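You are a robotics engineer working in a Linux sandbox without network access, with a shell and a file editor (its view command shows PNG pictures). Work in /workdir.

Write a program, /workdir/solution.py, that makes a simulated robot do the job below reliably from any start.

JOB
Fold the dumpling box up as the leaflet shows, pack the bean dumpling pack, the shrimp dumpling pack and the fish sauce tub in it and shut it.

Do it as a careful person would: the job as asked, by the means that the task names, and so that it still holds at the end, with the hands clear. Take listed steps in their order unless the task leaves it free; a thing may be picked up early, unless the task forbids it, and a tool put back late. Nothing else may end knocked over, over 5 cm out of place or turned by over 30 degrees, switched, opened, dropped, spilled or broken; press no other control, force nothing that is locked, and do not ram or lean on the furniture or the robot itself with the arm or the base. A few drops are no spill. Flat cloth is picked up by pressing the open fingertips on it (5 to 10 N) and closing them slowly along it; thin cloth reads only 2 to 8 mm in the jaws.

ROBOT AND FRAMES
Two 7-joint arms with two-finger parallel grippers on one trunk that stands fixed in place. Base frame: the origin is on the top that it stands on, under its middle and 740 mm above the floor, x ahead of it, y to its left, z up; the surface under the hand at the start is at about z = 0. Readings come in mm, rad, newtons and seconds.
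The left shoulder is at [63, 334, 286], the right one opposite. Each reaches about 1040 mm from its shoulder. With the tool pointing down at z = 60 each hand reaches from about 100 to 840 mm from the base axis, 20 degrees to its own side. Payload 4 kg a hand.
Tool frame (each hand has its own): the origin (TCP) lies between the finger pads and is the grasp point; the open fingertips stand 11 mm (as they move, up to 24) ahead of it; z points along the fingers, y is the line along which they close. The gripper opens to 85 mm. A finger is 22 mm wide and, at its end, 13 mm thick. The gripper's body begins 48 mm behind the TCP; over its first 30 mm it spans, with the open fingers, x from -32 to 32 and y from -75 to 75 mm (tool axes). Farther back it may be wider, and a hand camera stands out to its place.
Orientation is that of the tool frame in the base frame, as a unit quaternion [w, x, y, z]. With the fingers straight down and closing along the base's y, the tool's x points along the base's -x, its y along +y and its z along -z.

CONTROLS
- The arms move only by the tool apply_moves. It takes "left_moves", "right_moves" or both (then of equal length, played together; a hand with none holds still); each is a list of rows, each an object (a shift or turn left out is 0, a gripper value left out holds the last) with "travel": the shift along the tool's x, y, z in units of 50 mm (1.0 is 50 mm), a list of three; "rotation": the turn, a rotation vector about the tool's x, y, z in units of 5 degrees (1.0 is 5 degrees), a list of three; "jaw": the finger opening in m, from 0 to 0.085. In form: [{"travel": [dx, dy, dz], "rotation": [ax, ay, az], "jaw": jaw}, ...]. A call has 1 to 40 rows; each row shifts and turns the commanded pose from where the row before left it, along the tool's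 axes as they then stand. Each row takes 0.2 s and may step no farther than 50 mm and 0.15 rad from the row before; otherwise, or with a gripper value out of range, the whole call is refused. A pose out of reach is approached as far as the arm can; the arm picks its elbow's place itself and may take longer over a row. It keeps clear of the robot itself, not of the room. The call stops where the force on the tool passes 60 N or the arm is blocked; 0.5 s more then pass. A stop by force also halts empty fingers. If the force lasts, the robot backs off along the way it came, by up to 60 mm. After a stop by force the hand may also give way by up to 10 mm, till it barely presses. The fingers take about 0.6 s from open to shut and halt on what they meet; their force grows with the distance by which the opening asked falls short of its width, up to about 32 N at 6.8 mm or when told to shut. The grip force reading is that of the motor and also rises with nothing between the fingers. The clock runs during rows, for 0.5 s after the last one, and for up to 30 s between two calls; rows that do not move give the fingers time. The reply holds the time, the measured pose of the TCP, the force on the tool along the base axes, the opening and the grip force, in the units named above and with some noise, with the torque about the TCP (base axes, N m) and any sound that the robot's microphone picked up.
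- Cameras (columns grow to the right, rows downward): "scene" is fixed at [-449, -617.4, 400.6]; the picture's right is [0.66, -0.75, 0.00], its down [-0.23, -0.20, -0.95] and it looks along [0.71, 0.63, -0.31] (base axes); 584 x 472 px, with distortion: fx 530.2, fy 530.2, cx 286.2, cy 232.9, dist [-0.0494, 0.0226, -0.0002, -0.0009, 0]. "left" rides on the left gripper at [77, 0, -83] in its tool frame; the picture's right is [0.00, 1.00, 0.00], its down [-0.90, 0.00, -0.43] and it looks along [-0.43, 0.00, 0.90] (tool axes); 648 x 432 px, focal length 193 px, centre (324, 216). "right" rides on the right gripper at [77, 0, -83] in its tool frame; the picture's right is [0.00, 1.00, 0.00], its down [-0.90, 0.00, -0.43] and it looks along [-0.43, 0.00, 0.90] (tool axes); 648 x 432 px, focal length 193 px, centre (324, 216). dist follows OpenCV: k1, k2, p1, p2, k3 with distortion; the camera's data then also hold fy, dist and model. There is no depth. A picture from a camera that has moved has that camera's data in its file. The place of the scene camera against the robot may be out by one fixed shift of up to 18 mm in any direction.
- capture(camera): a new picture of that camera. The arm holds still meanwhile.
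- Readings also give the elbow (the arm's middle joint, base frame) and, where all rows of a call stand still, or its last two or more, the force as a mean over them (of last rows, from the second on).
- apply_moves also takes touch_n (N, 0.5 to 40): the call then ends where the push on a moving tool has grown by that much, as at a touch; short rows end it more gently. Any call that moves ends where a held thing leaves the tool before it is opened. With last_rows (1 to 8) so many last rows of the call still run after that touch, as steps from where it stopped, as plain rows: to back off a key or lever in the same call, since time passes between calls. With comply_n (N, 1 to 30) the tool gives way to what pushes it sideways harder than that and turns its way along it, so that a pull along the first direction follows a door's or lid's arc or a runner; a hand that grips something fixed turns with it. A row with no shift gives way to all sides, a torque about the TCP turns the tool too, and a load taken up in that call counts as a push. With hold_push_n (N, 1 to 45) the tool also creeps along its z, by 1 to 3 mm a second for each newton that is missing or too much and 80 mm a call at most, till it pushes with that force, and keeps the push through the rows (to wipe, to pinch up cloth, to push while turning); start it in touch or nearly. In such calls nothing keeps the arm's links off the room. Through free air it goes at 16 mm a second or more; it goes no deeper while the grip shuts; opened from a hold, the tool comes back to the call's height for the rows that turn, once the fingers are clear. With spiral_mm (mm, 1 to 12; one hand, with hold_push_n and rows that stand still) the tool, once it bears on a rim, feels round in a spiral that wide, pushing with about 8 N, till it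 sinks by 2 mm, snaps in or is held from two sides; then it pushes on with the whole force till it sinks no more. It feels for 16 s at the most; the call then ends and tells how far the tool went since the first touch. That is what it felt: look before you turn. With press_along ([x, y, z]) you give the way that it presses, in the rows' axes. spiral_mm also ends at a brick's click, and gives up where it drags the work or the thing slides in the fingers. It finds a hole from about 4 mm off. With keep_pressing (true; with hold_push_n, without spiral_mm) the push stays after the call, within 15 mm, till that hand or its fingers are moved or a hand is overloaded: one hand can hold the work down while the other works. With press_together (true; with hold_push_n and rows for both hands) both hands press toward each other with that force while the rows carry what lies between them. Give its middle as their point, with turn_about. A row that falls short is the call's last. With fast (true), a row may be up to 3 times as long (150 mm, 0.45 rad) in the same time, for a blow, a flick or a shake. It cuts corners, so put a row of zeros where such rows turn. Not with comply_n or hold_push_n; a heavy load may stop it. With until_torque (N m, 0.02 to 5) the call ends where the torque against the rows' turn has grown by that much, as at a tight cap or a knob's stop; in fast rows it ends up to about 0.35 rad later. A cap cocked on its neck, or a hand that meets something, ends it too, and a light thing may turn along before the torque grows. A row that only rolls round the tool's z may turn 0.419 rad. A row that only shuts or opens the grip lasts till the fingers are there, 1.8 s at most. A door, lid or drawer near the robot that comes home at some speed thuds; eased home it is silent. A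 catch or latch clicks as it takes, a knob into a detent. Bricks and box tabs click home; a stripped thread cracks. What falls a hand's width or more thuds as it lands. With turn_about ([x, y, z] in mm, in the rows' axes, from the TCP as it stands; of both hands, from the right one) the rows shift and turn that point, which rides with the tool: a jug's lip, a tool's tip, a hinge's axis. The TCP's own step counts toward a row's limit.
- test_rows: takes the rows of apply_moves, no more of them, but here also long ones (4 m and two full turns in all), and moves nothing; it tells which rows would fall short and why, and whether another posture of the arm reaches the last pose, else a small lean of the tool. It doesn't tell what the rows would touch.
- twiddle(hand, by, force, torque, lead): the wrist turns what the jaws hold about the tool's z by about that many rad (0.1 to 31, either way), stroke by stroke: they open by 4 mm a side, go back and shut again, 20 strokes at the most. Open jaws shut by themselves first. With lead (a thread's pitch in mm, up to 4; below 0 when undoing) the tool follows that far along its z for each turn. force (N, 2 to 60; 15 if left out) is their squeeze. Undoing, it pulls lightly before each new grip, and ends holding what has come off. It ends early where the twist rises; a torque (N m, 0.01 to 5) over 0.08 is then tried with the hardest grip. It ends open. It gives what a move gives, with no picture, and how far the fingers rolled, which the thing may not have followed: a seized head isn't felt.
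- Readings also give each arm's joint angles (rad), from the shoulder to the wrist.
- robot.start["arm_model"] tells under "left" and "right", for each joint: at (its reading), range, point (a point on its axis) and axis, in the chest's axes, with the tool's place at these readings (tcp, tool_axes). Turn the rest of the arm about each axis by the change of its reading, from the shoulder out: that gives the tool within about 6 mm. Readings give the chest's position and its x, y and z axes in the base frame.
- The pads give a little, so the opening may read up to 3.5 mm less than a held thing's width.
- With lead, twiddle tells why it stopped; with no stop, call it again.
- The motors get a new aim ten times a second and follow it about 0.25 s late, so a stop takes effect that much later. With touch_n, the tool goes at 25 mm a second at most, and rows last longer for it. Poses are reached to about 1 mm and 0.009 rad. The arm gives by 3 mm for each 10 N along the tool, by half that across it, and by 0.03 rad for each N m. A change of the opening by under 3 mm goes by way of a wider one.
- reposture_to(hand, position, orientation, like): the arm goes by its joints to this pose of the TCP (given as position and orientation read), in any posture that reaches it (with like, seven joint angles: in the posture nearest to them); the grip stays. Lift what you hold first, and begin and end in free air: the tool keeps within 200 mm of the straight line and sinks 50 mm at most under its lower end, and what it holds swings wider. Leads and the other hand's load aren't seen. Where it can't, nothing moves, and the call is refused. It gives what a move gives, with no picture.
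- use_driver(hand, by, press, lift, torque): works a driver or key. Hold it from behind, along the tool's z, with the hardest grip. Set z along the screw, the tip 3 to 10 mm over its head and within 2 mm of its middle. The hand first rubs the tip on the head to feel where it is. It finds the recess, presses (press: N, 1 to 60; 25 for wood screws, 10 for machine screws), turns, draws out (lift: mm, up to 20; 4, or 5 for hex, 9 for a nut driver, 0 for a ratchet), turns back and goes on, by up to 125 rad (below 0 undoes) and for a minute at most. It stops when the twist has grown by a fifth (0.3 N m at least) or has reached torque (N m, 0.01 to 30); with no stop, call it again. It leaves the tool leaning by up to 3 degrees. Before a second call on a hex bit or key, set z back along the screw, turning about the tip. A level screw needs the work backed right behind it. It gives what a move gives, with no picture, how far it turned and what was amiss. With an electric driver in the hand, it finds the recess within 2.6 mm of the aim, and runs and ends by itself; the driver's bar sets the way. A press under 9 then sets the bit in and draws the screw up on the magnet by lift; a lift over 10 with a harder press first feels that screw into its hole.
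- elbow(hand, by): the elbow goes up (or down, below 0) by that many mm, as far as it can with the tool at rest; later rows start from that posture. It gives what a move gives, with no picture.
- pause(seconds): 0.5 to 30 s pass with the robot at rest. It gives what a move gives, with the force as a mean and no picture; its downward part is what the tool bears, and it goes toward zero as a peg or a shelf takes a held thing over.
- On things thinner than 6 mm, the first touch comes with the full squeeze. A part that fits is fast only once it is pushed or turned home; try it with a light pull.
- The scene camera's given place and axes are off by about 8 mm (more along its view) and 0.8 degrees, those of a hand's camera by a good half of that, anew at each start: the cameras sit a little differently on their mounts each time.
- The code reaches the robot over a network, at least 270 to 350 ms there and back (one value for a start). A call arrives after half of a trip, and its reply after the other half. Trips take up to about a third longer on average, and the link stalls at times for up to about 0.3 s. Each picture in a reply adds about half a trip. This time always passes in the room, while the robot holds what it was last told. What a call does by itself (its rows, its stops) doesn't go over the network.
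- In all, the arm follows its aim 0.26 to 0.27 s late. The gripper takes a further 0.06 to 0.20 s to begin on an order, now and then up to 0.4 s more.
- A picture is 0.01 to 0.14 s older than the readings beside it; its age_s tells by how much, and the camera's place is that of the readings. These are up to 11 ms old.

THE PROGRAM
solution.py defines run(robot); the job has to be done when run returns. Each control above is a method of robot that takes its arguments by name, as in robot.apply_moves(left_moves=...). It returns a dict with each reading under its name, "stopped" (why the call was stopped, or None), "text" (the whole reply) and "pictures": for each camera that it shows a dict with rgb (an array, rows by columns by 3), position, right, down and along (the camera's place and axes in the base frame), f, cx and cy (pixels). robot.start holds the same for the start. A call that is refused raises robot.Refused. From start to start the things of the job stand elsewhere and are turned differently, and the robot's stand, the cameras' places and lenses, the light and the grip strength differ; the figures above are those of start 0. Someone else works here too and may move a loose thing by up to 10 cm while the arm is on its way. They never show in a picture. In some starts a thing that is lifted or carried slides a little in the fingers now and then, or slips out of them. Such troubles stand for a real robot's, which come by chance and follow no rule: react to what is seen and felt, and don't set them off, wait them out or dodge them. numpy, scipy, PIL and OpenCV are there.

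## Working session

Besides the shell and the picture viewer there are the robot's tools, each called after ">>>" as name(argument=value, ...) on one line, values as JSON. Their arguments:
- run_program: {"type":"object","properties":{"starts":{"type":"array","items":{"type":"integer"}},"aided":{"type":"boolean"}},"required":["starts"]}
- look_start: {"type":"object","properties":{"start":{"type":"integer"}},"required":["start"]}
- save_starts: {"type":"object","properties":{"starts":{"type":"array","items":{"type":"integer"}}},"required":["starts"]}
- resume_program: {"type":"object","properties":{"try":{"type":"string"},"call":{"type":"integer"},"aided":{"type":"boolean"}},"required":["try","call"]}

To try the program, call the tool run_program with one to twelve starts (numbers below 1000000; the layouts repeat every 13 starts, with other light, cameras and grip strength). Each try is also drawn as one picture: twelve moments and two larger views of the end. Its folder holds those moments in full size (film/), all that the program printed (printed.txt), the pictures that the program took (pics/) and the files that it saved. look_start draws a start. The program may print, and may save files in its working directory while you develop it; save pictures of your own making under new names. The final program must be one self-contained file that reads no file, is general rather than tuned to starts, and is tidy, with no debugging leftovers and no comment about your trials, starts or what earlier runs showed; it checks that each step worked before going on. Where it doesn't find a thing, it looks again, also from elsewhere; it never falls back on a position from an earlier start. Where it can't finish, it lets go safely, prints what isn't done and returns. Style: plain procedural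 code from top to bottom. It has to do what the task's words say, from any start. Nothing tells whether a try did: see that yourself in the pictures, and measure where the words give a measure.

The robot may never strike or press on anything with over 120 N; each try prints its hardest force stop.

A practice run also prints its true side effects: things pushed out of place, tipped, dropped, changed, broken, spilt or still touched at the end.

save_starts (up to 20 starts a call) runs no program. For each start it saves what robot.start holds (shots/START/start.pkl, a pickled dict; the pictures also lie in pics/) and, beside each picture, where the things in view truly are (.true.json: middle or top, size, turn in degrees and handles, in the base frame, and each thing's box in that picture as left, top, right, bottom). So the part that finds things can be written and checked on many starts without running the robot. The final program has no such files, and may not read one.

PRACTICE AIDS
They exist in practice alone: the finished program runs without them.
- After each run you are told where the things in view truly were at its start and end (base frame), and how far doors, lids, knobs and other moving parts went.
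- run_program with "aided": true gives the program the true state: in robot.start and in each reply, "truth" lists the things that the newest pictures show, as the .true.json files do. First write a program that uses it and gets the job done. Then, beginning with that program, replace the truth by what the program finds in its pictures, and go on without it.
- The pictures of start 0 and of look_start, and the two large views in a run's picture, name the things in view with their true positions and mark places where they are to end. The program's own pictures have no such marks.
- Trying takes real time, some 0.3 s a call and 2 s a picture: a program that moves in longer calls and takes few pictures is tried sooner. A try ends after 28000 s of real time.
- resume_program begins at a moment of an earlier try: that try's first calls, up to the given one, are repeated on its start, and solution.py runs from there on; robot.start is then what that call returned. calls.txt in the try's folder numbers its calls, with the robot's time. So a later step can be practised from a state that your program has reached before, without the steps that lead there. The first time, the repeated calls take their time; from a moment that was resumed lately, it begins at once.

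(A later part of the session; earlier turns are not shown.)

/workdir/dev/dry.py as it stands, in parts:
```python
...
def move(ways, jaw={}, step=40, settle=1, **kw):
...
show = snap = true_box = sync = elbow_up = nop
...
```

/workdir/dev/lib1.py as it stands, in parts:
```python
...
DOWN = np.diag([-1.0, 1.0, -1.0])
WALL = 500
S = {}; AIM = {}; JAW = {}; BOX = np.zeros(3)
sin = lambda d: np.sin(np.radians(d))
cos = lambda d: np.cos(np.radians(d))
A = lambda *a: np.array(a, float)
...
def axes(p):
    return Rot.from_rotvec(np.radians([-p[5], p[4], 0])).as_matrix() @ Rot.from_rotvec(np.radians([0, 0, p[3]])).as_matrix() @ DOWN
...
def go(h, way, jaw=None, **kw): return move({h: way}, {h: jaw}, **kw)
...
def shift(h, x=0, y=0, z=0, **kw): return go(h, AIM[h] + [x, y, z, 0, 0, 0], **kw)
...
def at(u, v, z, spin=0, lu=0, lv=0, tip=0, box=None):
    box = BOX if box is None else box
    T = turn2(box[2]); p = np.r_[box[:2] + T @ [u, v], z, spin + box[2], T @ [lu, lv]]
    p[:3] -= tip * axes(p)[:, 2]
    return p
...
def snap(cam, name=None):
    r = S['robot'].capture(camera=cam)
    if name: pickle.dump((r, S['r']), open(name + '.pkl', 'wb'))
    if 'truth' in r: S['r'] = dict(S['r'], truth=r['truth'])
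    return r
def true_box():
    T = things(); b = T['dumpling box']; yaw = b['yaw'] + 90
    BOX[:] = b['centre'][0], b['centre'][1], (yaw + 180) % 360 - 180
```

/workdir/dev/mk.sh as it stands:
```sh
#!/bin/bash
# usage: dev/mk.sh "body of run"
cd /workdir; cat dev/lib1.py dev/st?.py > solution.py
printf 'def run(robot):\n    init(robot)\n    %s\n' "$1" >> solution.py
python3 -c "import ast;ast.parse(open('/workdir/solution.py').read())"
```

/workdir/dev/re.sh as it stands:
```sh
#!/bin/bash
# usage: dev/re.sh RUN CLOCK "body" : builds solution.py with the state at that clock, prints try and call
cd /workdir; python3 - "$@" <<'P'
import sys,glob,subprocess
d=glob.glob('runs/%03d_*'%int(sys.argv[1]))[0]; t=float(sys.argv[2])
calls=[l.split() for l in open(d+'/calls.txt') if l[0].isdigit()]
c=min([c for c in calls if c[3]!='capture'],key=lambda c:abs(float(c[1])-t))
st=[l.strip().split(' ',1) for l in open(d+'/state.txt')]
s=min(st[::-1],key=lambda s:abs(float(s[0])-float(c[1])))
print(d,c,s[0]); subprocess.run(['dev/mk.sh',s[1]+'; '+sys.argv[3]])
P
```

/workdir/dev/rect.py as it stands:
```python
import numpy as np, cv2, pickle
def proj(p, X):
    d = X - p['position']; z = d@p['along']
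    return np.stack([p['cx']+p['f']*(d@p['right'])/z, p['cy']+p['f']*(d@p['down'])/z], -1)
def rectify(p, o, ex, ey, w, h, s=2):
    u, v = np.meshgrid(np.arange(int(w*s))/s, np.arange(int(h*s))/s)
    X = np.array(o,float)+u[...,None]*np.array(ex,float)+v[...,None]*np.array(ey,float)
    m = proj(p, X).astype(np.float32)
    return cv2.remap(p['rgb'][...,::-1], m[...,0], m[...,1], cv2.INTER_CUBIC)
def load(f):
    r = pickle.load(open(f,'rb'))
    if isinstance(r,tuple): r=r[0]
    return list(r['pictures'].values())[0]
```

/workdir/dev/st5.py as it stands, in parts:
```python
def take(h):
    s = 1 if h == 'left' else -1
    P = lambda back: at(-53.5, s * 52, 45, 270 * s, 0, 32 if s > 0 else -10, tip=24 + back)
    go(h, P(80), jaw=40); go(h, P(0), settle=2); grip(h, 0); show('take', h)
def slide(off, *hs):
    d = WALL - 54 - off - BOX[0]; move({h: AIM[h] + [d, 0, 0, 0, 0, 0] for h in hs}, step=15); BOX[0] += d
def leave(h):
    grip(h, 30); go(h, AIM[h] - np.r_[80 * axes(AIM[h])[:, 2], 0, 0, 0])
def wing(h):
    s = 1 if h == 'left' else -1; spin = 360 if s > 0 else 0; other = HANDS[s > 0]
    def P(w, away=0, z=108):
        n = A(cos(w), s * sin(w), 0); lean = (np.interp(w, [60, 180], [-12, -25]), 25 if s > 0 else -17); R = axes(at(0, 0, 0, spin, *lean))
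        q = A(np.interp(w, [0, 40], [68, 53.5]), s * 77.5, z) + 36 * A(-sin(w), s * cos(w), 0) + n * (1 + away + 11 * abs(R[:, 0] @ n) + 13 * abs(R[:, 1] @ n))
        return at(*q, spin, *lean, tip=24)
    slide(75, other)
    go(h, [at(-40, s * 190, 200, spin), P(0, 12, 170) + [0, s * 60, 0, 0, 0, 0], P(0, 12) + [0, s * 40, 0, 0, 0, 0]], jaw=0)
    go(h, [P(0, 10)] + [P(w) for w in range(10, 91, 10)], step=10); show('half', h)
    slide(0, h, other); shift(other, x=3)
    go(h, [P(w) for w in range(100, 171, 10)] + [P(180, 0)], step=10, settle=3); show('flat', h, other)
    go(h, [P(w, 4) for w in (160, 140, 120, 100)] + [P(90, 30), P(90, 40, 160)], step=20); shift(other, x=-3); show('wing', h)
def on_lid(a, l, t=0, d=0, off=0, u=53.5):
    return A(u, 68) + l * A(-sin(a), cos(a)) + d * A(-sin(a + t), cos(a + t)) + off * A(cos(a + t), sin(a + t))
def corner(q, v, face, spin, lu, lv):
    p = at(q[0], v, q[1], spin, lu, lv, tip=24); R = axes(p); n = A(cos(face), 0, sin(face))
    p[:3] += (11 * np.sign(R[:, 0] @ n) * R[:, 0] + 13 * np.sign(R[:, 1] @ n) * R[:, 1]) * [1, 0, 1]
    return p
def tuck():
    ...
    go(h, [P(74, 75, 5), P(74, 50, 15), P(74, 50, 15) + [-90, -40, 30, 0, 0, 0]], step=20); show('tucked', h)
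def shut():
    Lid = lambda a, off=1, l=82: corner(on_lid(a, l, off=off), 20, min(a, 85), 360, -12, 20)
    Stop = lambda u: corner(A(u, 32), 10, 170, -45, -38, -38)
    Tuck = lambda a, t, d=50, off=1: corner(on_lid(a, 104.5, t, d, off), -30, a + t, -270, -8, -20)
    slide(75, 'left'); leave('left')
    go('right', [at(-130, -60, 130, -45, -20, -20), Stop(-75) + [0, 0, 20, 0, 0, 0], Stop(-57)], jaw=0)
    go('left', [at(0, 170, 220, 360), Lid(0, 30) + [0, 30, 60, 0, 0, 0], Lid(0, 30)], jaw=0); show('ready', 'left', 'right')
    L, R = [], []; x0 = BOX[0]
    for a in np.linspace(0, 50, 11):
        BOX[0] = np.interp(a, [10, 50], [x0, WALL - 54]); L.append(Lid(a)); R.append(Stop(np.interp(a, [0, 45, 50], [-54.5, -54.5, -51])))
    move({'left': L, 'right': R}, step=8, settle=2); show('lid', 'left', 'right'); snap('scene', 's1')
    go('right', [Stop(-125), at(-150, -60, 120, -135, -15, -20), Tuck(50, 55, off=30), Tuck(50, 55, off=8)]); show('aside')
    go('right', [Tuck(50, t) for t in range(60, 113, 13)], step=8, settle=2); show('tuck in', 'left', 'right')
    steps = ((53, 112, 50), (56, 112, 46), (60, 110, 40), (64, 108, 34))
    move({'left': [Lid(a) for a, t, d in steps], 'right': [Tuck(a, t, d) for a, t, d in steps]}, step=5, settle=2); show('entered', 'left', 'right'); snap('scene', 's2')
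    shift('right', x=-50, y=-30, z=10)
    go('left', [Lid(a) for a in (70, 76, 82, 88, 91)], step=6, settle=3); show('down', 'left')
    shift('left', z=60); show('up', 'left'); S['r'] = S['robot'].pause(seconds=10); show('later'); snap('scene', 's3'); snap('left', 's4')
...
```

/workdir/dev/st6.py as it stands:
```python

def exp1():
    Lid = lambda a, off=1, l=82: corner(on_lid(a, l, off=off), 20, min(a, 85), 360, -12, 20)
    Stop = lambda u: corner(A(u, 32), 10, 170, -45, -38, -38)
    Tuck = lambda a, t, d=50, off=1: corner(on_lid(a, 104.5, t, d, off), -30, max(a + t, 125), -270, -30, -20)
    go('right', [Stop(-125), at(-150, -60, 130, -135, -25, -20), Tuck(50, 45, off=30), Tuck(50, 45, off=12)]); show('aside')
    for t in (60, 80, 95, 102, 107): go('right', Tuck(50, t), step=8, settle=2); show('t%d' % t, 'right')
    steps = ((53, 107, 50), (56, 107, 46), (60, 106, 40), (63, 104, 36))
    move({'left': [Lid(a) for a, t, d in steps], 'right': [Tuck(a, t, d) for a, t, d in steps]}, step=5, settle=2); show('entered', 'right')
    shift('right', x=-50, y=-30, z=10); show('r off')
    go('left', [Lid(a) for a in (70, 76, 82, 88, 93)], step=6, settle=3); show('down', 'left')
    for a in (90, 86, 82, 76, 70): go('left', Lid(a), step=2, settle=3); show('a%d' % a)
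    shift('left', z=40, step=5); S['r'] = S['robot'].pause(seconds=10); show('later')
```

```bash
cd /workdir; cp dev/st5.py dev/old_st5.txt; rm dev/st6.py; python3 - <<'E'
s=open('dev/st5.py').read()
a=s.index("    slide(0, h, other); shift(other, x=3)"); b=s.index("def on_lid")
s=s[:a]+"    go(h, [P(70, 4), P(55, 12), P(55, 30, 170)], step=20); show('wing', h)\n"+s[b:]
s=s[:s.index("def shut")]+'''def wings_in():
    def W(s, a, v):
        q = on_lid(a, 75, 90, 28, u=WALL - 1 - BOX[0]); p = at(q[0], s * v, q[1], 270 * s, -28, 25 * s, tip=24); R = axes(p)
        p[:3] -= 13 * np.sign(R[0, 1]) * R[:, 1] - 11 * s * np.sign(R[1, 0]) * R[:, 0]
        return p
    both = lambda *av: {'left': [W(1, *x) for x in av], 'right': [W(-1, *x) for x in av]}
    slide(9, 'left'); leave('left')
    go('left', W(1, 0, 135) + [-60, 10, 30, 0, 0, 0], jaw=0); go('right', [at(-80, -150, 230, -180), W(-1, 0, 135) + [-60, -10, 30, 0, 0, 0]], jaw=0)
    move(both((0, 135))); show('beside', 'left', 'right')
    move(both((0, 73.5)), step=10, settle=2); show('squeezed', 'left', 'right'); snap('scene', 's0')
    move(both(*[(a, 73.5) for a in range(5, 51, 5)]), step=10, settle=2); show('driven', 'left', 'right'); snap('scene', 's1')
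    move(both((50, 85), (45, 130)), step=10, settle=2); show('wings in')
def shut():
    H = WALL - 1 - BOX[0]
    Lid = lambda a, off=1, l=82: corner(on_lid(a, l, off=off, u=H), 25, min(a, 85), 360, -12, 20)
    def Horn(r, b): return corner(A(H - r * cos(b), 68 + r * sin(b)), -30, 150, -270, -30, -20)
    go('left', [AIM['left'] + [-20, 0, 90, 0, 0, 0], Lid(50, 45)]); go('right', [AIM['right'] + [-60, 0, 80, 0, 0, 0], Horn(150, 46)]); show('ready', 'left', 'right')
    go('right', [Horn(136, 33), Horn(118, 25)], step=8, settle=2); show('t1', 'right')
    go('left', Lid(46), step=10); show('l1', 'left')
    move({'right': [Horn(105, 16), Horn(103, 7)], 'left': [Lid(48), Lid(54)]}, step=6, settle=2); show('t2', 'left', 'right')
    go('left', [Lid(a) for a in (58, 62, 66)], step=5, settle=2); show('entered', 'left', 'right'); snap('scene', 's2')
    shift('right', x=-60, y=-30, z=10); show('r off')
    go('left', [Lid(a) for a in (70, 76, 82, 88, 93)], step=6, settle=3); show('down', 'left')
    go('left', Lid(86), step=3, settle=3); show('a86')
    shift('left', z=60, step=10); show('up', 'left'); S['r'] = S['robot'].pause(seconds=20); show('later'); snap('scene', 's3'); snap('left', 's4')
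def finish():
    go('right', [A(300, -200, 330, -180, 0, 0), A(330, 150, 250, -270, 0, 0)])
    take('right'); wing('left'); slide(9, 'right'); go('left', at(-50, 170, 180, 270, 0, 25)); take('left'); leave('right')
    wing('right'); go('right', at(-60, -150, 230, -90)); tuck(); wings_in(); shut()
'''
open('dev/st5.py','w').write(s)
E
python3 dev/dry.py "BOX[:]=435,346,0; AIM.update(left=A(430,346,140,350,-10,0),right=A(300,-560,330,-180,0,0)); LEAF[:]=285,67; finish()"; dev/re.sh 36 524 "snap('left'); true_box(); finish()"
```

```text
['st5.py:68', 'st5.py:5'] {'hands': -8}
['st5.py:68', 'st5.py:5'] {'hands': -18}
['st5.py:68', 'st5.py:5'] {'hands': -18}
['st5.py:68', 'st5.py:16', 'st5.py:7'] {'hands': -8}
['st5.py:69', 'st5.py:17'] {'r-leaf': 10}
['st5.py:69', 'st5.py:48'] {'r-j7': -22}
['st5.py:69', 'st5.py:49'] {'r-leaf': -11, 'r-j7': -20}
['st5.py:69', 'st5.py:50'] {'r-leaf': 9, 'r-j7': -11}
['st5.py:69', 'st5.py:51'] {'r-j7': -37}
['st5.py:69', 'st5.py:52'] {'r-leaf': 0, 'r-j7': -56}
['st5.py:69', 'st5.py:57'] {'l-wall': 7}
['st5.py:69', 'st5.py:57'] {'r-leaf': 8, 'r-j7': -44}
['st5.py:69', 'st5.py:58'] {'r-j7': -16}
['st5.py:69', 'st5.py:60'] {'r-j7': -22}
['st5.py:69', 'st5.py:62'] {'r-j7': -34}
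runs/036_start0 ['227', '523.7', 's', 'apply_moves'] 523.7Traceback (most recent call last):
  File "/workdir/dev/dry.py", line 64, in <module>
    exec(sys.argv[1])
    ~~~~^^^^^^^^^^^^^
  File "<string>", line 1, in <module>
  File "st5.py", line 69, in finish
  File "st5.py", line 65, in shut
KeyError: 'robot'
```

```bash
cd /workdir; sed -i "s/p = at(q\[0\], s \* v, q\[1\], 270 \* s, -28, 25 \* s, tip=24)/p = at(q[0], s * v, q[1], 270 * s, -28, 25 if s > 0 else -16, tip=24)/; s/^    go('right', \[A(300, -200, 330, -180, 0, 0), A(330, 150, 250, -270, 0, 0)\])/    go('left', at(-60, 170, 220, 360)); go('right', [A(300, -200, 330, -180, 0, 0), A(330, 150, 250, -270, 0, 0)])/" dev/st5.py; sed -i "s/^exec(sys.argv\[1\])/class Rb:\n    def pause(s, **k): return {}\nS['robot'] = Rb()\nexec(sys.argv[1])/" dev/dry.py; python3 dev/dry.py "BOX[:]=435,346,0; AIM.update(left=A(430,346,140,350,-10,0),right=A(300,-560,330,-180,0,0)); LEAF[:]=285,67; finish()"; dev/re.sh 36 524 "snap('left'); true_box(); finish()"
```

```text
['st5.py:69', 'st5.py:17'] {'r-leaf': 10}
['st5.py:69', 'st5.py:48'] {'r-j7': -5}
['st5.py:69', 'st5.py:49'] {'r-leaf': 3, 'r-j7': -3}
['st5.py:69', 'st5.py:50'] {'r-j7': 3}
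['st5.py:69', 'st5.py:51'] {'r-j7': -11}
['st5.py:69', 'st5.py:52'] {'r-leaf': 12, 'r-j7': -16}
['st5.py:69', 'st5.py:57'] {'l-wall': 7}
['st5.py:69', 'st5.py:57'] {'r-j7': -14}
['st5.py:69', 'st5.py:58'] {'r-j7': -16}
['st5.py:69', 'st5.py:60'] {'r-j7': -22}
['st5.py:69', 'st5.py:62'] {'r-j7': -34}
runs/036_start0 ['227', '523.7', 's', 'apply_moves'] 523.7
```

>>> resume_program(try="runs/036_start0", call=227, aided=true)

```text
start 0: the program ran to its end; ended at 694 s after 65 calls; force stops 0; side effects: none; picture: runs/039_start0/film.png
truly, at the start (base frame, mm): dumpling box middle [168.0, 161.0, 1.0], turned -90.0 degrees; bean dumpling pack middle [183.0, -280.0, 9.0], turned 75.0 degrees; dumpling box inside top [172.0, 161.0, 2.0], turned -90.0 degrees; shrimp dumpling pack middle [122.0, -185.0, 9.0], turned 179.0 degrees; fish sauce tub middle [15.0, -201.0, 9.0], turned -102.0 degrees; dumpling box right lid wing middle [342.0, 58.0, 1.0], turned to 0.0 degrees (shut 90.0, open 0.0); leaflet middle [394.0, -228.0, 133.0], turned -89.0 degrees; dumpling box right back ear middle [254.0, 54.0, 1.0], turned to 0.0 degrees (shut 90.0, open 0.0); dumpling box lid middle [341.0, 161.0, 1.0], turned to -0.0 degrees (shut 90.0, open 0.0); dumpling box tuck flap middle [425.0, 162.0, 1.0], turned to -0.0 degrees (shut 90.0, open 0.0); dumpling box back wall middle [255.0, 161.0, 1.0], turned to -0.0 degrees (shut 90.0, open 0.0); dumpling box right outer wall middle [168.0, 41.0, 1.0], turned to -0.0 degrees (shut 90.0, open 0.0); dumpling box right wall top middle [168.0, 4.0, 1.0], turned to 0.0 degrees (shut 90.0, open 0.0); dumpling box right inner wall middle [168.0, -31.0, 1.0], turned to 0.0 degrees (shut 90.0, open 0.0);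 dumpling box left lid wing middle [342.0, 264.0, 1.0], turned to 0.0 degrees (shut 90.0, open 0.0); dumpling box left back ear middle [253.0, 268.0, 1.0], turned to 0.0 degrees (shut 90.0, open 0.0)
truly, at the end (base frame, mm): dumpling box middle [439.0, 345.0, 1.0], turned -90.0 degrees; bean dumpling pack middle [452.0, 347.0, 11.0], turned 170.0 degrees; dumpling box inside top [443.0, 345.0, 2.0], turned -90.0 degrees; shrimp dumpling pack middle [451.0, 345.0, 28.0], turned -9.0 degrees; fish sauce tub middle [451.0, 344.0, 46.0], turned -37.0 degrees; dumpling box tuck flap middle [475.0, 345.0, 194.0], turned to 48.1 degrees (shut 90.0, open 0.0); dumpling box left lid wing middle [477.0, 437.0, 122.0], turned to 53.9 degrees (shut 90.0, open 0.0); dumpling box lid middle [497.0, 344.0, 121.0], turned to 2.5 degrees (shut 90.0, open 0.0); dumpling box left wall top middle [439.0, 428.0, 69.0], turned to 94.6 degrees (shut 90.0, open 0.0); dumpling box front wall middle [386.0, 345.0, 35.0], turned to 89.7 degrees (shut 90.0, open 0.0); dumpling box right front ear middle [409.0, 261.0, 33.0], turned to 89.5 degrees (shut 90.0, open 0.0); dumpling box right wall top middle [439.0, 261.0, 69.0], turned to 83.7 degrees (shut 90.0, open 0.0); dumpling box left inner wall middle [439.0, 425.0, 35.0], turned to 84.8 degrees (shut 90.0, open 0.0); dumpling box left outer wall middle [439.0, 431.0, 35.0], turned to 89.6 degrees (shut 90.0, open 0.0); dumpling box right lid wing middle [476.0, 253.0, 122.0], turned to 57.6 degrees (shut 90.0, open 0.0); dumpling box left back ear middle [471.0, 428.0, 35.0], turned to 89.5 degrees (shut 90.0, open 0.0)
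truly, parts that move: dumpling box right lid wing turns from 90 (shut) to 0 (open) degrees: 0 at the start, 0 to 109.5 on the way, 57.6 at the end; dumpling box right back ear turns from 90 (shut) to 0 (open) degrees: 0 at the start, 0 to 89.5 on the way, 89.5 at the end; dumpling box lid turns from 90 (shut) to 0 (open) degrees: -0 at the start, -2.7 to 14.3 on the way, 2.5 at the end; dumpling box tuck flap turns from 90 (shut) to 0 (open) degrees: -0 at the start, -0 to 96.8 on the way, 48.1 at the end; dumpling box back wall turns from 90 (shut) to 0 (open) degrees: -0 at the start, -0 to 91 on the way, 86.8 at the end; dumpling box right outer wall turns from 90 (shut) to 0 (open) degrees: -0 at the start, -0 to 89.6 on the way, 89.6 at the end; dumpling box right wall top turns from 90 (shut) to 0 (open) degrees: 0 at the start, 0 to 84.1 on the way, 83.7 at the end; dumpling box right inner wall turns from 90 (shut) to 0 (open) degrees: 0 at the start, 0 to 95.6 on the way, 95.6 at the end
 [ 14.9  92.7 150.1] e[ 2.2  0.8 -1.6] F[ 0.1  0.8 -0.2] g0.0 q[-0.   2.2  0. ] | r [ 12.4 -88.8 155.1] e[0.3 0.8 0.7] F[-0.1 -0.8 -0. ] g0.1 q[ 0.4  1.4 -2.7] 
driven t643 fw=90 liw=85 llw=54 low=90 lwt=95 l=2 rbe=90 riw=96 rlw=58 row=90 rwt=84 ([438.0, 347.0, 1.0], -3.0, 0) | l [-31.9  91.9 100. ] e[ 2.8  0.  -3.4] F[-0.1  0.   0.1] g0.0 q[-0.1  2.3  0.4] | r [-34.2 -88.2 107.4] e[1.1 1.4 1.3] F[-0.1  0.1 -0.1] g0.1 q[ 0.5  1.5 -2.7] 
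wings in t646 fw=90 liw=85 llw=54 low=90 lwt=95 l=2 rbe=90 riw=96 rlw=58 row=90 rwt=84 ([438.0, 347.0, 1.0], -3.0, 0) 
ready t652 bw=87 fw=90 liw=85 llw=54 low=90 lwt=95 l=1 riw=96 rlw=58 rwt=84 tf=19 ([437.0, 347.0, 1.0], -2.0, 0) | l [ 32.3  35.8 185.4] e[-1.2  2.7  1.5] F[-14.1   3.9   6.1] g0.0 q[ 0.3  2.  -2.2] | r [-60.7 -36.3 195.4] e[5.5 1.5 2.9] F[-0.1 -0.6 -0.8] g0.1 q[ 0.6  1.3 -2.7] 
t1 t655 bw=87 fw=90 llw=54 lwt=95 l=1 rbe=90 riw=96 rlw=58 row=90 rwt=84 tf=19 ([437.0, 347.0, 1.0], -2.0, 0) | r [-66.9 -34.5 135.2] e[2.  3.3 0.7] F[0.1 0.5 0.1] g0.1 q[ 0.7  1.4 -2.7] 
l1 t657 fw=90 liw=85 llw=54 low=90 lwt=95 l=1 riw=96 rlw=58 row=90 rwt=84 tf=35 ([437.0, 347.0, 1.0], -2.0, 0) | l [ 10.4  34.2 151.5] e[ 1.3  1.1 -2.9] F[-0.6 -0.3  0.3] g0.0 q[ 0.2  2.1 -2.1] 
t2 t660 fw=90 liw=85 llw=54 lwt=95 l=1 rbe=90 riw=96 rlw=58 row=90 rwt=84 tf=35 ([437.0, 347.0, 1.0], -2.0, 0) | l [  3.4  33.3 144.2] e[ 1.7  0.2 -1.5] F[0.1 0.  0.3] g0.0 q[ 0.2  2.1 -2.1] | r [-62.1 -34.1  97.5] e[2.1 3.7 0.3] F[-0.3 -0.1 -0.2] g0.1 q[ 0.6  1.4 -2.7] 
entered t662 fw=90 liw=85 llw=54 low=90 lwt=95 l=1 riw=96 rlw=58 row=90 rwt=84 tf=44 ([437.0, 347.0, 1.0], -2.0, 0) | l [ -5.5  33.9 130.5] e[ 1.6  0.8 -0.5] F[-3.3  0.6  4.2] g0.0 q[ 0.2  2.2 -2. ] | r [-62.  -34.   97.8] e[2.2 3.8 0.6] F[0.2 0.1 0.3] g0.1 q[ 0.6  1.4 -2.7] 
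r off t664 bw=87 fw=90 liw=85 llw=54 low=90 lwt=95 l=1 riw=96 rlw=58 rwt=84 tf=44 ([437.0, 347.0, 1.0], -2.0, 0) 
down t667 bw=87 fw=90 liw=85 llw=54 low=90 lwt=95 l=2 riw=96 row=90 rwt=84 tf=90 ([439.0, 345.0, 1.0], 0.0, 0) | l [-13.8  33.   91.8] e[ 0.7 -0.1 -1.6] F[-6.2 -0.2  1.8] g0.0 q[ 0.2  2.2 -1.8] 
a86 t670 bw=87 fw=90 liw=85 llw=54 low=90 lwt=95 l=2 riw=96 rlw=58 rwt=84 tf=81 ([439.0, 345.0, 1.0], 0.0, 0) 
up t672 fw=90 liw=85 llw=54 low=90 lwt=95 l=2 riw=96 rlw=58 row=90 rwt=84 tf=48 ([439.0, 345.0, 1.0], 0.0, 0) | l [-13.3  34.3 162. ] e[ 1.   1.2 -1.4] F[-0.2  0.5 -0.2] g0.0 q[ 0.3  2.1 -2.1] 
later t693 fw=90 liw=85 llw=54 low=90 lwt=95 l=2 riw=96 rlw=58 row=90 rwt=84 tf=48 ([439.0, 345.0, 1.0], 0.0, 0)
```

```bash
cd /workdir; cut -c1-260 runs/039_start0/printed.txt | head -14; ls runs/039_start0/pics; cat dev/m.py
```

```text
take t537 bw=83 fw=90 liw=95 low=90 lwt=85 l=6 rbe=90 riw=95 row=90 rwt=84 ([435.0, 346.0, 1.0], 0.0, 0) | r [-52.6 -52.8  68.6] e[ 0.9  3.4 -0. ] F[-0.5  0.   0.1] g2.0 q[ 0.3  0.9 -2.4] 
half t546 fw=89 lbe=90 liw=95 llw=95 low=90 lwt=85 l=4 rbe=90 riw=95 row=90 rwt=84 ([374.0, 344.0, 2.0], 0.0, 1) | l [ 12.2 101.  126.3] e[ 0.8  0.1 -2.6] F[0.4 0.2 0.3] g0.0 q[ 0.4  2.2 -1.6] 
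wing t548 bw=83 fw=89 liw=95 llw=48 lwt=85 rbe=90 riw=95 row=90 rwt=84 ([374.0, 343.0, 1.0], 0.0, 1) | l [ 48.1 146.3 188.5] e[ 1.6 -0.9 -2.7] F[0.5 0.5 0.6] g0.0 q[ 0.5  1.9 -1.9] 
NOTE ['heard: click, click']
take t560 bw=85 fw=91 lbe=90 liw=85 llw=47 low=90 lwt=95 rbe=90 riw=96 row=90 rwt=84 ([438.0, 343.0, 2.0], 0.0, 1) | l [-51.9  64.   65.5] e[ 1.6 -0.7  0.1] F[-1.3 -0.3  9.8] g2.1 q[ 0.1  2.  -0.4] 
half t580 fw=90 lbe=90 liw=85 low=90 lwt=95 l=3 rbe=90 riw=96 rlw=110 row=90 rwt=84 ([374.0, 345.0, 1.0], 0.0, 0) | r [ 13.3 -96.7 129.8] e[ 2.   1.6 -0.3] F[ 0.4 -0.9  0.5] g0.0 q[-0.5  1.4  1.5] 
wing t582 bw=91 fw=90 lbe=90 liw=85 llw=47 low=90 lwt=95 rlw=56 rwt=84 ([374.0, 345.0, 1.0], 0.0, 0) | r [  47.8 -142.5  193. ] e[1.3 1.8 0.6] F[0.2 0.4 0.2] g0.0 q[-0.6  1.4  1.7] 
tuck pinch t592 bw=85 fw=90 lbe=89 liw=85 llw=47 low=90 lwt=95 l=-3 riw=96 rlw=56 tf=21 ([367.0, 345.0, 2.0], 0.0, 1) | r [ 63.8 -24.2 226.1] e[3.3 2.1 1.1] F[-1.3  1.  -0.2] g1.9 q[-0.3  1.1  0.4] 
bent t596 bw=85 fw=90 lbe=89 liw=85 llw=47 low=90 lwt=95 l=-1 rlw=56 rwt=84 tf=64 ([366.0, 345.0, 2.0], 0.0, 0) | r [ 30.1 -24.  202.1] e[2.2 2.3 1.1] F[-1.1 -1.5  0.9] g1.9 q[ 0.4  1.6 -1.1] 
rest t602 bw=85 fw=90 lbe=89 liw=85 llw=47 low=90 lwt=95 l=-1 riw=96 rlw=56 tf=28 ([365.0, 345.0, 1.0], 0.0, 0) | r [ 40.5 -50.4 269.9] e[2.9 1.7 1.3] F[-0.2  0.7 -0.1] g29.9 q[-0.5  1.3  0.1] 
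tuck 50 55 t612 bw=85 fw=90 lbe=89 liw=85 llw=47 low=90 lwt=95 l=13 riw=96 rlw=56 tf=43 ([365.0, 345.0, 1.0], 0.0, 0) | r [ 16.3 -26.7 230.5] e[1.9 3.3 0.9] F[ 0.9 -0.1  0.2] g0.1 q[-0.8  1.2  1.5] 
tuck 58 85 t614 bw=85 fw=90 lbe=89 liw=85 llw=47 low=90 lwt=95 l=11 rlw=56 rwt=84 tf=73 ([365.0, 345.0, 1.0], 0.0, 0) | r [ 13.6 -27.  208.4] e[2.1 2.9 1.8] F[-0.4 -0.1  2. ] g0.1 q[-0.7  1.3  1.3] 
tuck 70 98 t615 bw=85 fw=90 lbe=89 liw=85 llw=47 low=90 lwt=95 l=5 rlw=56 rwt=84 tf=97 ([365.0, 345.0, 1.0], 0.0, 0) | r [ 24.1 -27.5 196.3] e[1.3 2.4 0.6] F[-1.6  0.8  1.7] g0.1 q[-0.7  1.3  1.3] 
tucked t618 bw=85 fw=90 lbe=89 liw=85 llw=47 low=90 lwt=95 l=2 riw=96 rwt=84 tf=48 ([365.0, 345.0, 1.0], 0.0, 0) | r [-38.5 -68.3 274.2] e[1.2 1.7 0.7] F[ 0.  -0.7 -0.3] g0.1 q[-0.8  1.4  1.4] 
276_left.json
276_left.png
326_scene.json
326_scene.png
328_scene.json
328_scene.png
336_scene.json
336_scene.png
342_scene.json
342_scene.png
343_left.json
343_left.png
import sys; sys.path.insert(0,'/workdir/dev')
from rect import *
import glob
d=glob.glob('/workdir/runs/%03d_*'%int(sys.argv[1]))[0]
names=sys.argv[2].split(',')
ims=[]
for n in names:
    im=load(f'{d}/{n}.pkl')['rgb'][...,::-1].copy()
    im=cv2.resize(im,(648,432)) if im.shape[0]==432 else np.pad(cv2.resize(im,(534,432)),((0,0),(0,114),(0,0)))
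    im=(255*(im/255.)**0.7).astype(np.uint8)
    cv2.putText(im,n,(5,22),0,0.8,(0,0,255),2); ims.append(im)
c=3 if len(ims) not in (1,2,4) else min(2,len(ims))
while len(ims)%c: ims.append(ims[0]*0)
cv2.imwrite('/workdir/tmp/a.png',np.vstack([np.hstack(ims[i:i+c]) for i in range(0,len(ims),c)]))
```

```bash
cd /workdir; cut -c1-330 runs/039_start0/printed.txt | sed -n 15,18p; python3 - <<'E'
import cv2,numpy as np
ims=[cv2.imread(f'runs/039_start0/pics/{n}_scene.png')[130:290,170:370] for n in (326,328,336)]
cv2.imwrite('tmp/a.png',np.hstack([cv2.resize((255*(i/255.)**0.7).astype(np.uint8),None,fx=2.4,fy=2.4,interpolation=cv2.INTER_CUBIC) for i in ims]))
E
```

```text
beside t636 lbe=90 liw=85 llw=47 low=90 lwt=95 rbe=90 riw=96 rlw=56 row=90 rwt=84 tf=48 ([441.0, 346.0, 1.0], -1.0, 0) | l [ 15.7 155.3 149.9] e[ 3.   1.9 -1.8] F[0.4 0.4 0.7] g0.0 q[0. 2. 0.] | r [  11.6 -149.4  155.9] e[-0.5  1.7  1.5] F[-0.7  0.2 -0.5] g0.1 q[ 0.4  1.6 -2.7] 
squeezed t639 lbe=90 liw=85 llw=99 low=90 lwt=95 l=2 riw=96 rlw=105 row=90 rwt=84 tf=48 ([438.0, 347.0, 1.0], -3.0, 0) | l [ 14.9  92.7 150.1] e[ 2.2  0.8 -1.6] F[ 0.1  0.8 -0.2] g0.0 q[-0.   2.2  0. ] | r [ 12.4 -88.8 155.1] e[0.3 0.8 0.7] F[-0.1 -0.8 -0. ] g0.1 q[ 0.4  1.4 -2.7] 
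driven t643 fw=90 liw=85 llw=54 low=90 lwt=95 l=2 rbe=90 riw=96 rlw=58 row=90 rwt=84 ([438.0, 347.0, 1.0], -3.0, 0) | l [-31.9  91.9 100. ] e[ 2.8  0.  -3.4] F[-0.1  0.   0.1] g0.0 q[-0.1  2.3  0.4] | r [-34.2 -88.2 107.4] e[1.1 1.4 1.3] F[-0.1  0.1 -0.1] g0.1 q[ 0.5  1.5 -2.7] 
wings in t646 fw=90 liw=85 llw=54 low=90 lwt=95 l=2 rbe=90 riw=96 rlw=58 row=90 rwt=84 ([438.0, 347.0, 1.0], -3.0, 0) 
```

View /workdir/tmp/a.png

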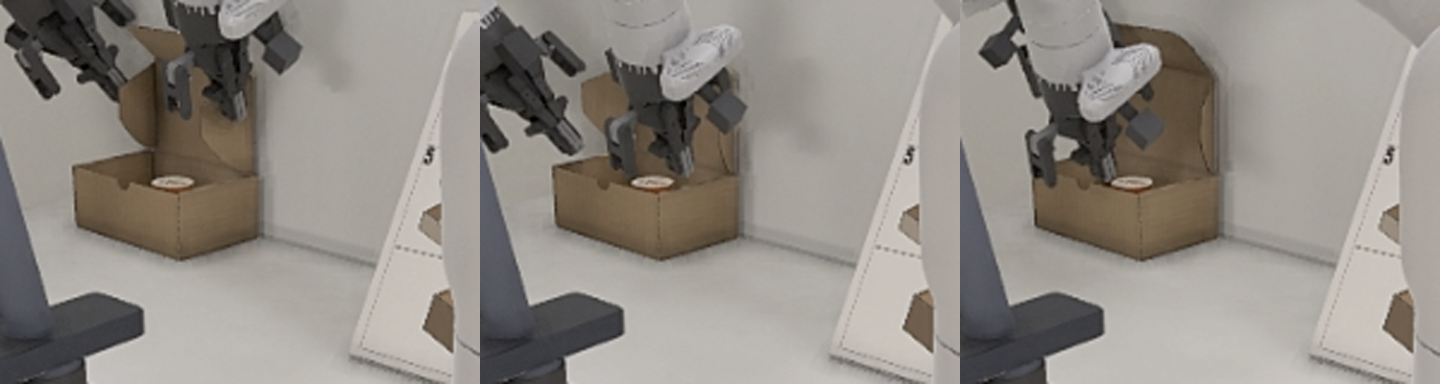

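```bash
cd /workdir
python3 - <<'E'
s=open('dev/st5.py').read()
s=s.replace("    go(h, [P(70, 4), P(55, 12), P(55, 30, 170)], step=20); show('wing', h)\n",
"""    if s > 0:
        go(h, [P(60, 4), P(35, 8)], step=20); show('rest'); go(h, [P(w) for w in range(40, 91, 10)], step=10); show('half again')
        S['r'] = S['robot'].pause(seconds=30); S['r'] = S['robot'].pause(seconds=30); show('waited', h)
        go(h, [P(60, 4), P(35, 8)], step=20); show('rest'); go(h, [P(w) for w in range(40, 91, 10)], step=10)
    slide(0, h, other); shift(other, x=3)
    go(h, [P(w) for w in range(100, 171, 10)] + [P(180, 0)], step=10, settle=3); show('flat', h, other)
    go(h, [P(w, 4) for w in (160, 140, 120, 100)] + [P(90, 30), P(90, 40, 160)], step=20); shift(other, x=-3); show('wing', h)
""")
s=s[:s.index("def wings_in")]+'''def click(h, s):
    P = lambda z: at(0, s * 83, z, 360, -12, 0, tip=24)
    go(h, P(100), jaw=0); go(h, P(76), settle=0)
    for z in (71, 69, 67, 65, 63):
        go(h, P(z), step=3, settle=2); show('press %d' % z, h)
        if 'click' in S['r']['text']: break
    go(h, P(100))
def shut():
    Lid = lambda a, off=1, l=82: corner(on_lid(a, l, off=off), 20, min(a, 85), 360, -12, 20)
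    Stop = lambda u: corner(A(u, 32), 10, 170, -45, -38, -38)
    slide(75, 'left'); leave('left')
    go('right', [at(-130, -60, 130, -45, -20, -20), Stop(-75) + [0, 0, 20, 0, 0, 0], Stop(-57)], jaw=0)
    go('left', [at(0, 170, 220, 360), Lid(0, 30) + [0, 30, 60, 0, 0, 0], Lid(0, 30)], jaw=0); show('ready', 'left', 'right')
    L, R = [], []; x0 = BOX[0]
    for a in np.linspace(0, 48, 11):
        BOX[0] = np.interp(a, [10, 48], [x0, WALL - 56]); L.append(Lid(a)); R.append(Stop(-54.5))
    move({'left': L, 'right': R}, step=8, settle=2); show('lid', 'left', 'right')
    go('right', [Stop(-125), at(-150, -60, 130, -135, -25, -20), Horn(160, 38)]); show('aside')
    shut2()
def Horn(r, b): return corner(A(WALL - 1 - BOX[0] - r * cos(b), 68 + r * sin(b)), -30, 150, -270, -30, -20)
def shut2(r=101):
    Lid = lambda a, off=1, l=82: corner(on_lid(a, l, off=off, u=WALL - 1 - BOX[0]), 20, min(a, 85), 360, -12, 20)
    go('right', [Horn(140, 30), Horn(120, 22), Horn(r + 3, 14), Horn(r, 9)], step=8, settle=2); show('t2', 'left', 'right')
    for a in (54, 58, 62, 66): go('left', Lid(a), step=3, settle=2); show('in %d' % a, 'left', 'right')
    shift('right', x=-60, y=-30, z=10); show('r off')
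    go('left', [Lid(a) for a in (70, 76, 82, 88, 93)], step=6, settle=3); show('down', 'left')
    go('left', Lid(86), step=3, settle=3); show('a86')
    shift('left', z=60, step=10); show('up', 'left'); S['r'] = S['robot'].pause(seconds=20); show('later'); snap('scene', 's3'); snap('left', 's4')
def finish():
    click('left', -1); click('left', 1); true_box()
    go('left', at(-60, 170, 220, 360)); go('right', [A(300, -200, 330, -180, 0, 0), A(330, 150, 250, -270, 0, 0)])
    take('right'); wing('left'); slide(0, 'right'); go('left', at(-50, 170, 180, 270, 0, 25)); take('left'); leave('right')
    wing('right'); go('right', at(-60, -150, 230, -90)); tuck(); shut()
'''
open('dev/st5.py','w').write(s)
E
dev/re.sh 36 524 "snap('left'); true_box(); finish()"
```

```text
runs/036_start0 ['227', '523.7', 's', 'apply_moves'] 523.7
```

>>> resume_program(try="runs/036_start0", call=227, aided=true)

```text
start 0: the program ran to its end; ended at 793 s after 84 calls; force stops 0; side effects: none; picture: runs/040_start0/film.png
truly, at the start (base frame, mm): dumpling box middle [168.0, 161.0, 1.0], turned -90.0 degrees; bean dumpling pack middle [183.0, -280.0, 9.0], turned 75.0 degrees; dumpling box inside top [172.0, 161.0, 2.0], turned -90.0 degrees; shrimp dumpling pack middle [122.0, -185.0, 9.0], turned 179.0 degrees; fish sauce tub middle [15.0, -201.0, 9.0], turned -102.0 degrees; dumpling box right lid wing middle [342.0, 58.0, 1.0], turned to 0.0 degrees (shut 90.0, open 0.0); leaflet middle [394.0, -228.0, 133.0], turned -89.0 degrees; dumpling box right back ear middle [254.0, 54.0, 1.0], turned to 0.0 degrees (shut 90.0, open 0.0); dumpling box lid middle [341.0, 161.0, 1.0], turned to -0.0 degrees (shut 90.0, open 0.0); dumpling box tuck flap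 middle [425.0, 162.0, 1.0], turned to -0.0 degrees (shut 90.0, open 0.0); dumpling box back wall middle [255.0, 161.0, 1.0], turned to -0.0 degrees (shut 90.0, open 0.0); dumpling box right outer wall middle [168.0, 41.0, 1.0], turned to -0.0 degrees (shut 90.0, open 0.0); dumpling box right wall top middle [168.0, 4.0, 1.0], turned to 0.0 degrees (shut 90.0, open 0.0); dumpling box right inner wall middle [168.0, -31.0, 1.0], turned to 0.0 degrees (shut 90.0, open 0.0); dumpling box left lid wing middle [342.0, 264.0, 1.0], turned to 0.0 degrees (shut 90.0, open 0.0); dumpling box left back ear middle [253.0, 268.0, 1.0], turned to 0.0 degrees (shut 90.0, open 0.0)
truly, at the end (base frame, mm): dumpling box lid middle [444.0, 343.0, 67.0], turned to 92.3 degrees (shut 90.0, open 0.0); dumpling box left wall top middle [439.0, 426.0, 69.0], turned to 96.5 degrees (shut 90.0, open 0.0); dumpling box front wall middle [389.0, 341.0, 35.0], turned to 90.0 degrees (shut 90.0, open 0.0); dumpling box tuck flap middle [391.0, 341.0, 34.0], turned to 87.2 degrees (shut 90.0, open 0.0); dumpling box right front ear middle [416.0, 258.0, 33.0], turned to 90.0 degrees (shut 90.0, open 0.0); dumpling box right wall top middle [446.0, 259.0, 69.0], turned to 95.5 degrees (shut 90.0, open 0.0); dumpling box left inner wall middle [439.0, 424.0, 35.0], turned to 82.9 degrees (shut 90.0, open 0.0); dumpling box left outer wall middle [439.0, 429.0, 35.0], turned to 89.6 degrees (shut 90.0, open 0.0); dumpling box right lid wing middle [447.0, 267.0, 41.0], turned to 92.6 degrees (shut 90.0, open 0.0); dumpling box right inner wall middle [445.0, 262.0, 35.0], turned to 83.9 degrees (shut 90.0, open 0.0); dumpling box right outer wall middle [446.0, 257.0, 35.0], turned to 89.6 degrees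 (shut 90.0, open 0.0); dumpling box back wall middle [496.0, 345.0, 35.0], turned to 90.0 degrees (shut 90.0, open 0.0)
truly, parts that move: dumpling box right lid wing turns from 90 (shut) to 0 (open) degrees: 0 at the start, 0 to 172 on the way, 92.6 at the end; dumpling box right back ear turns from 90 (shut) to 0 (open) degrees: 0 at the start, 0 to 90.1 on the way, 89.6 at the end; dumpling box lid turns from 90 (shut) to 0 (open) degrees: -0 at the start, -6.3 to 92.3 on the way, 92.3 at the end; dumpling box tuck flap turns from 90 (shut) to 0 (open) degrees: -0 at the start, -0 to 108.1 on the way, 87.2 at the end; dumpling box back wall turns from 90 (shut) to 0 (open) degrees: -0 at the start, -0 to 90.1 on the way, 90 at the end; dumpling box right outer wall turns from 90 (shut) to 0 (open) degrees: -0 at the start, -0 to 90.4 on the way, 89.6 at the end; dumpling box right wall top turns from 90 (shut) to 0 (open) degrees: 0 at the start, 0 to 96.3 on the way, 95.5 at the end; dumpling box right inner wall turns from 90 (shut) to 0 (open) degrees: 0 at the start, 0 to 95.3 on the way, 83.9 at the end
90 liw=83 llw=92 low=90 lwt=96 l=46 riw=84 rlw=93 row=90 rwt=96 tf=44 ([443.0, 342.0, 1.0], 2.0, 0) | l [  0.4  26.7 150.8] e[ 1.8 -1.4 -1.5] F[ 0.7 -0.7  0.6] g0.3 q[ 0.6  2.1 -2. ] | r [-80.2  -1.7  35.9] e[1.2 2.  0.2] F[-2.2  0.6  0.6] g0.0 q[-0.1  1.6 -1. ] 
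aside t751 bw=90 fw=90 lbe=90 liw=83 llw=92 low=90 lwt=96 l=46 rlw=93 rwt=96 tf=44 ([443.0, 342.0, 1.0], 2.0, 0) 
t2 t755 fw=90 liw=83 llw=92 low=90 lwt=96 l=58 riw=84 rlw=93 row=90 rwt=96 tf=108 ([443.0, 342.0, 1.0], 2.0, 0) | l [  0.3  26.9 150.8] e[ 1.7 -1.2 -1.5] F[0.1 0.1 0.3] g0.3 q[ 0.6  2.1 -2. ] | r [-67.1 -35.8 100.7] e[1.7 2.  0.3] F[-1.3  0.2  0.8] g0.0 q[ 0.6  1.4 -2.8] 
in 54 t756 fw=90 liw=83 llw=92 low=90 lwt=96 l=58 riw=84 rlw=93 row=90 rwt=96 tf=108 ([443.0, 342.0, 1.0], 2.0, 0) | l [ -3.8  27.2 142.9] e[ 1.5 -0.9 -2.8] F[-0.1  0.1 -0.2] g0.3 q[ 0.5  2.1 -2. ] | r [-67.  -35.8 100.9] e[1.8 2.  0.5] F[-1.1 -0.5  1.2] g0.0 q[ 0.6  1.4 -2.8] 
in 58 t758 fw=90 liw=83 llw=92 low=90 lwt=96 l=58 riw=84 rlw=93 row=90 rwt=96 tf=108 ([443.0, 342.0, 1.0], 2.0, 0) | l [ -7.4  27.5 139.3] e[ 1.2 -0.6 -1.7] F[ 0.1  0.1 -0.2] g0.3 q[ 0.5  2.1 -1.9] | r [-67.  -35.8 100.9] e[1.8 2.  0.5] F[-1.2 -0.3  1.2] g0.0 q[ 0.6  1.4 -2.8] 
in 62 t760 fw=90 liw=83 llw=92 low=90 lwt=96 l=60 riw=84 rlw=93 row=90 rwt=96 tf=108 ([442.0, 343.0, 1.0], 2.0, 0) | l [-10.5  28.1 134.6] e[ 1.  -0.  -1.5] F[1.9 0.  1.2] g0.3 q[ 0.5  2.2 -1.9] | r [-67.  -35.3  99.5] e[ 1.8  2.5 -0.9] F[-1.7 -0.4 -0.4] g0.0 q[ 0.6  1.4 -2.8] 
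in 66 t761 fw=90 liw=83 llw=92 low=90 lwt=96 l=64 riw=84 rlw=93 row=90 rwt=96 tf=108 ([442.0, 343.0, 1.0], 2.0, 0) | l [-12.8  27.5 129.8] e[ 1.3 -0.6 -1.2] F[0.5 1.2 2.4] g0.3 q[ 0.5  2.2 -1.9] | r [-67.1 -35.1  99.6] e[ 1.7  2.7 -0.8] F[-1.9  0.5 -0.7] g0.0 q[ 0.6  1.4 -2.8] 
r off t763 bw=90 fw=90 lbe=90 liw=83 llw=92 low=90 lwt=96 l=65 rlw=93 rwt=96 tf=106 ([442.0, 343.0, 1.0], 2.0, 0) 
down t766 bw=90 fw=90 lbe=90 liw=83 llw=92 low=90 lwt=96 l=92 rlw=93 rwt=96 tf=87 ([442.0, 343.0, 1.0], 2.0, 0) | l [-20.4  27.4  92.5] e[ 1.1 -0.7 -0.9] F[-0.7  0.2  5. ] g0.3 q[ 0.5  2.2 -1.7] 
a86 t768 bw=90 fw=90 lbe=90 liw=83 llw=92 low=90 lwt=96 l=92 rlw=93 rwt=96 tf=87 ([442.0, 343.0, 1.0], 2.0, 0) 
up t771 fw=90 lbe=90 liw=83 llw=92 low=90 lwt=96 l=92 riw=84 rlw=93 rwt=96 tf=87 ([442.0, 343.0, 1.0], 2.0, 0) | l [-20.2  27.3 163.1] e[ 1.1 -0.8 -0.3] F[ 0.5  0.3 -0.3] g0.3 q[ 0.6  2.1 -2. ] 
later t792 fw=90 lbe=90 liw=83 llw=92 low=90 lwt=96 l=92 riw=84 rlw=93 rwt=96 tf=87 ([442.0, 343.0, 1.0], 2.0, 0)
```

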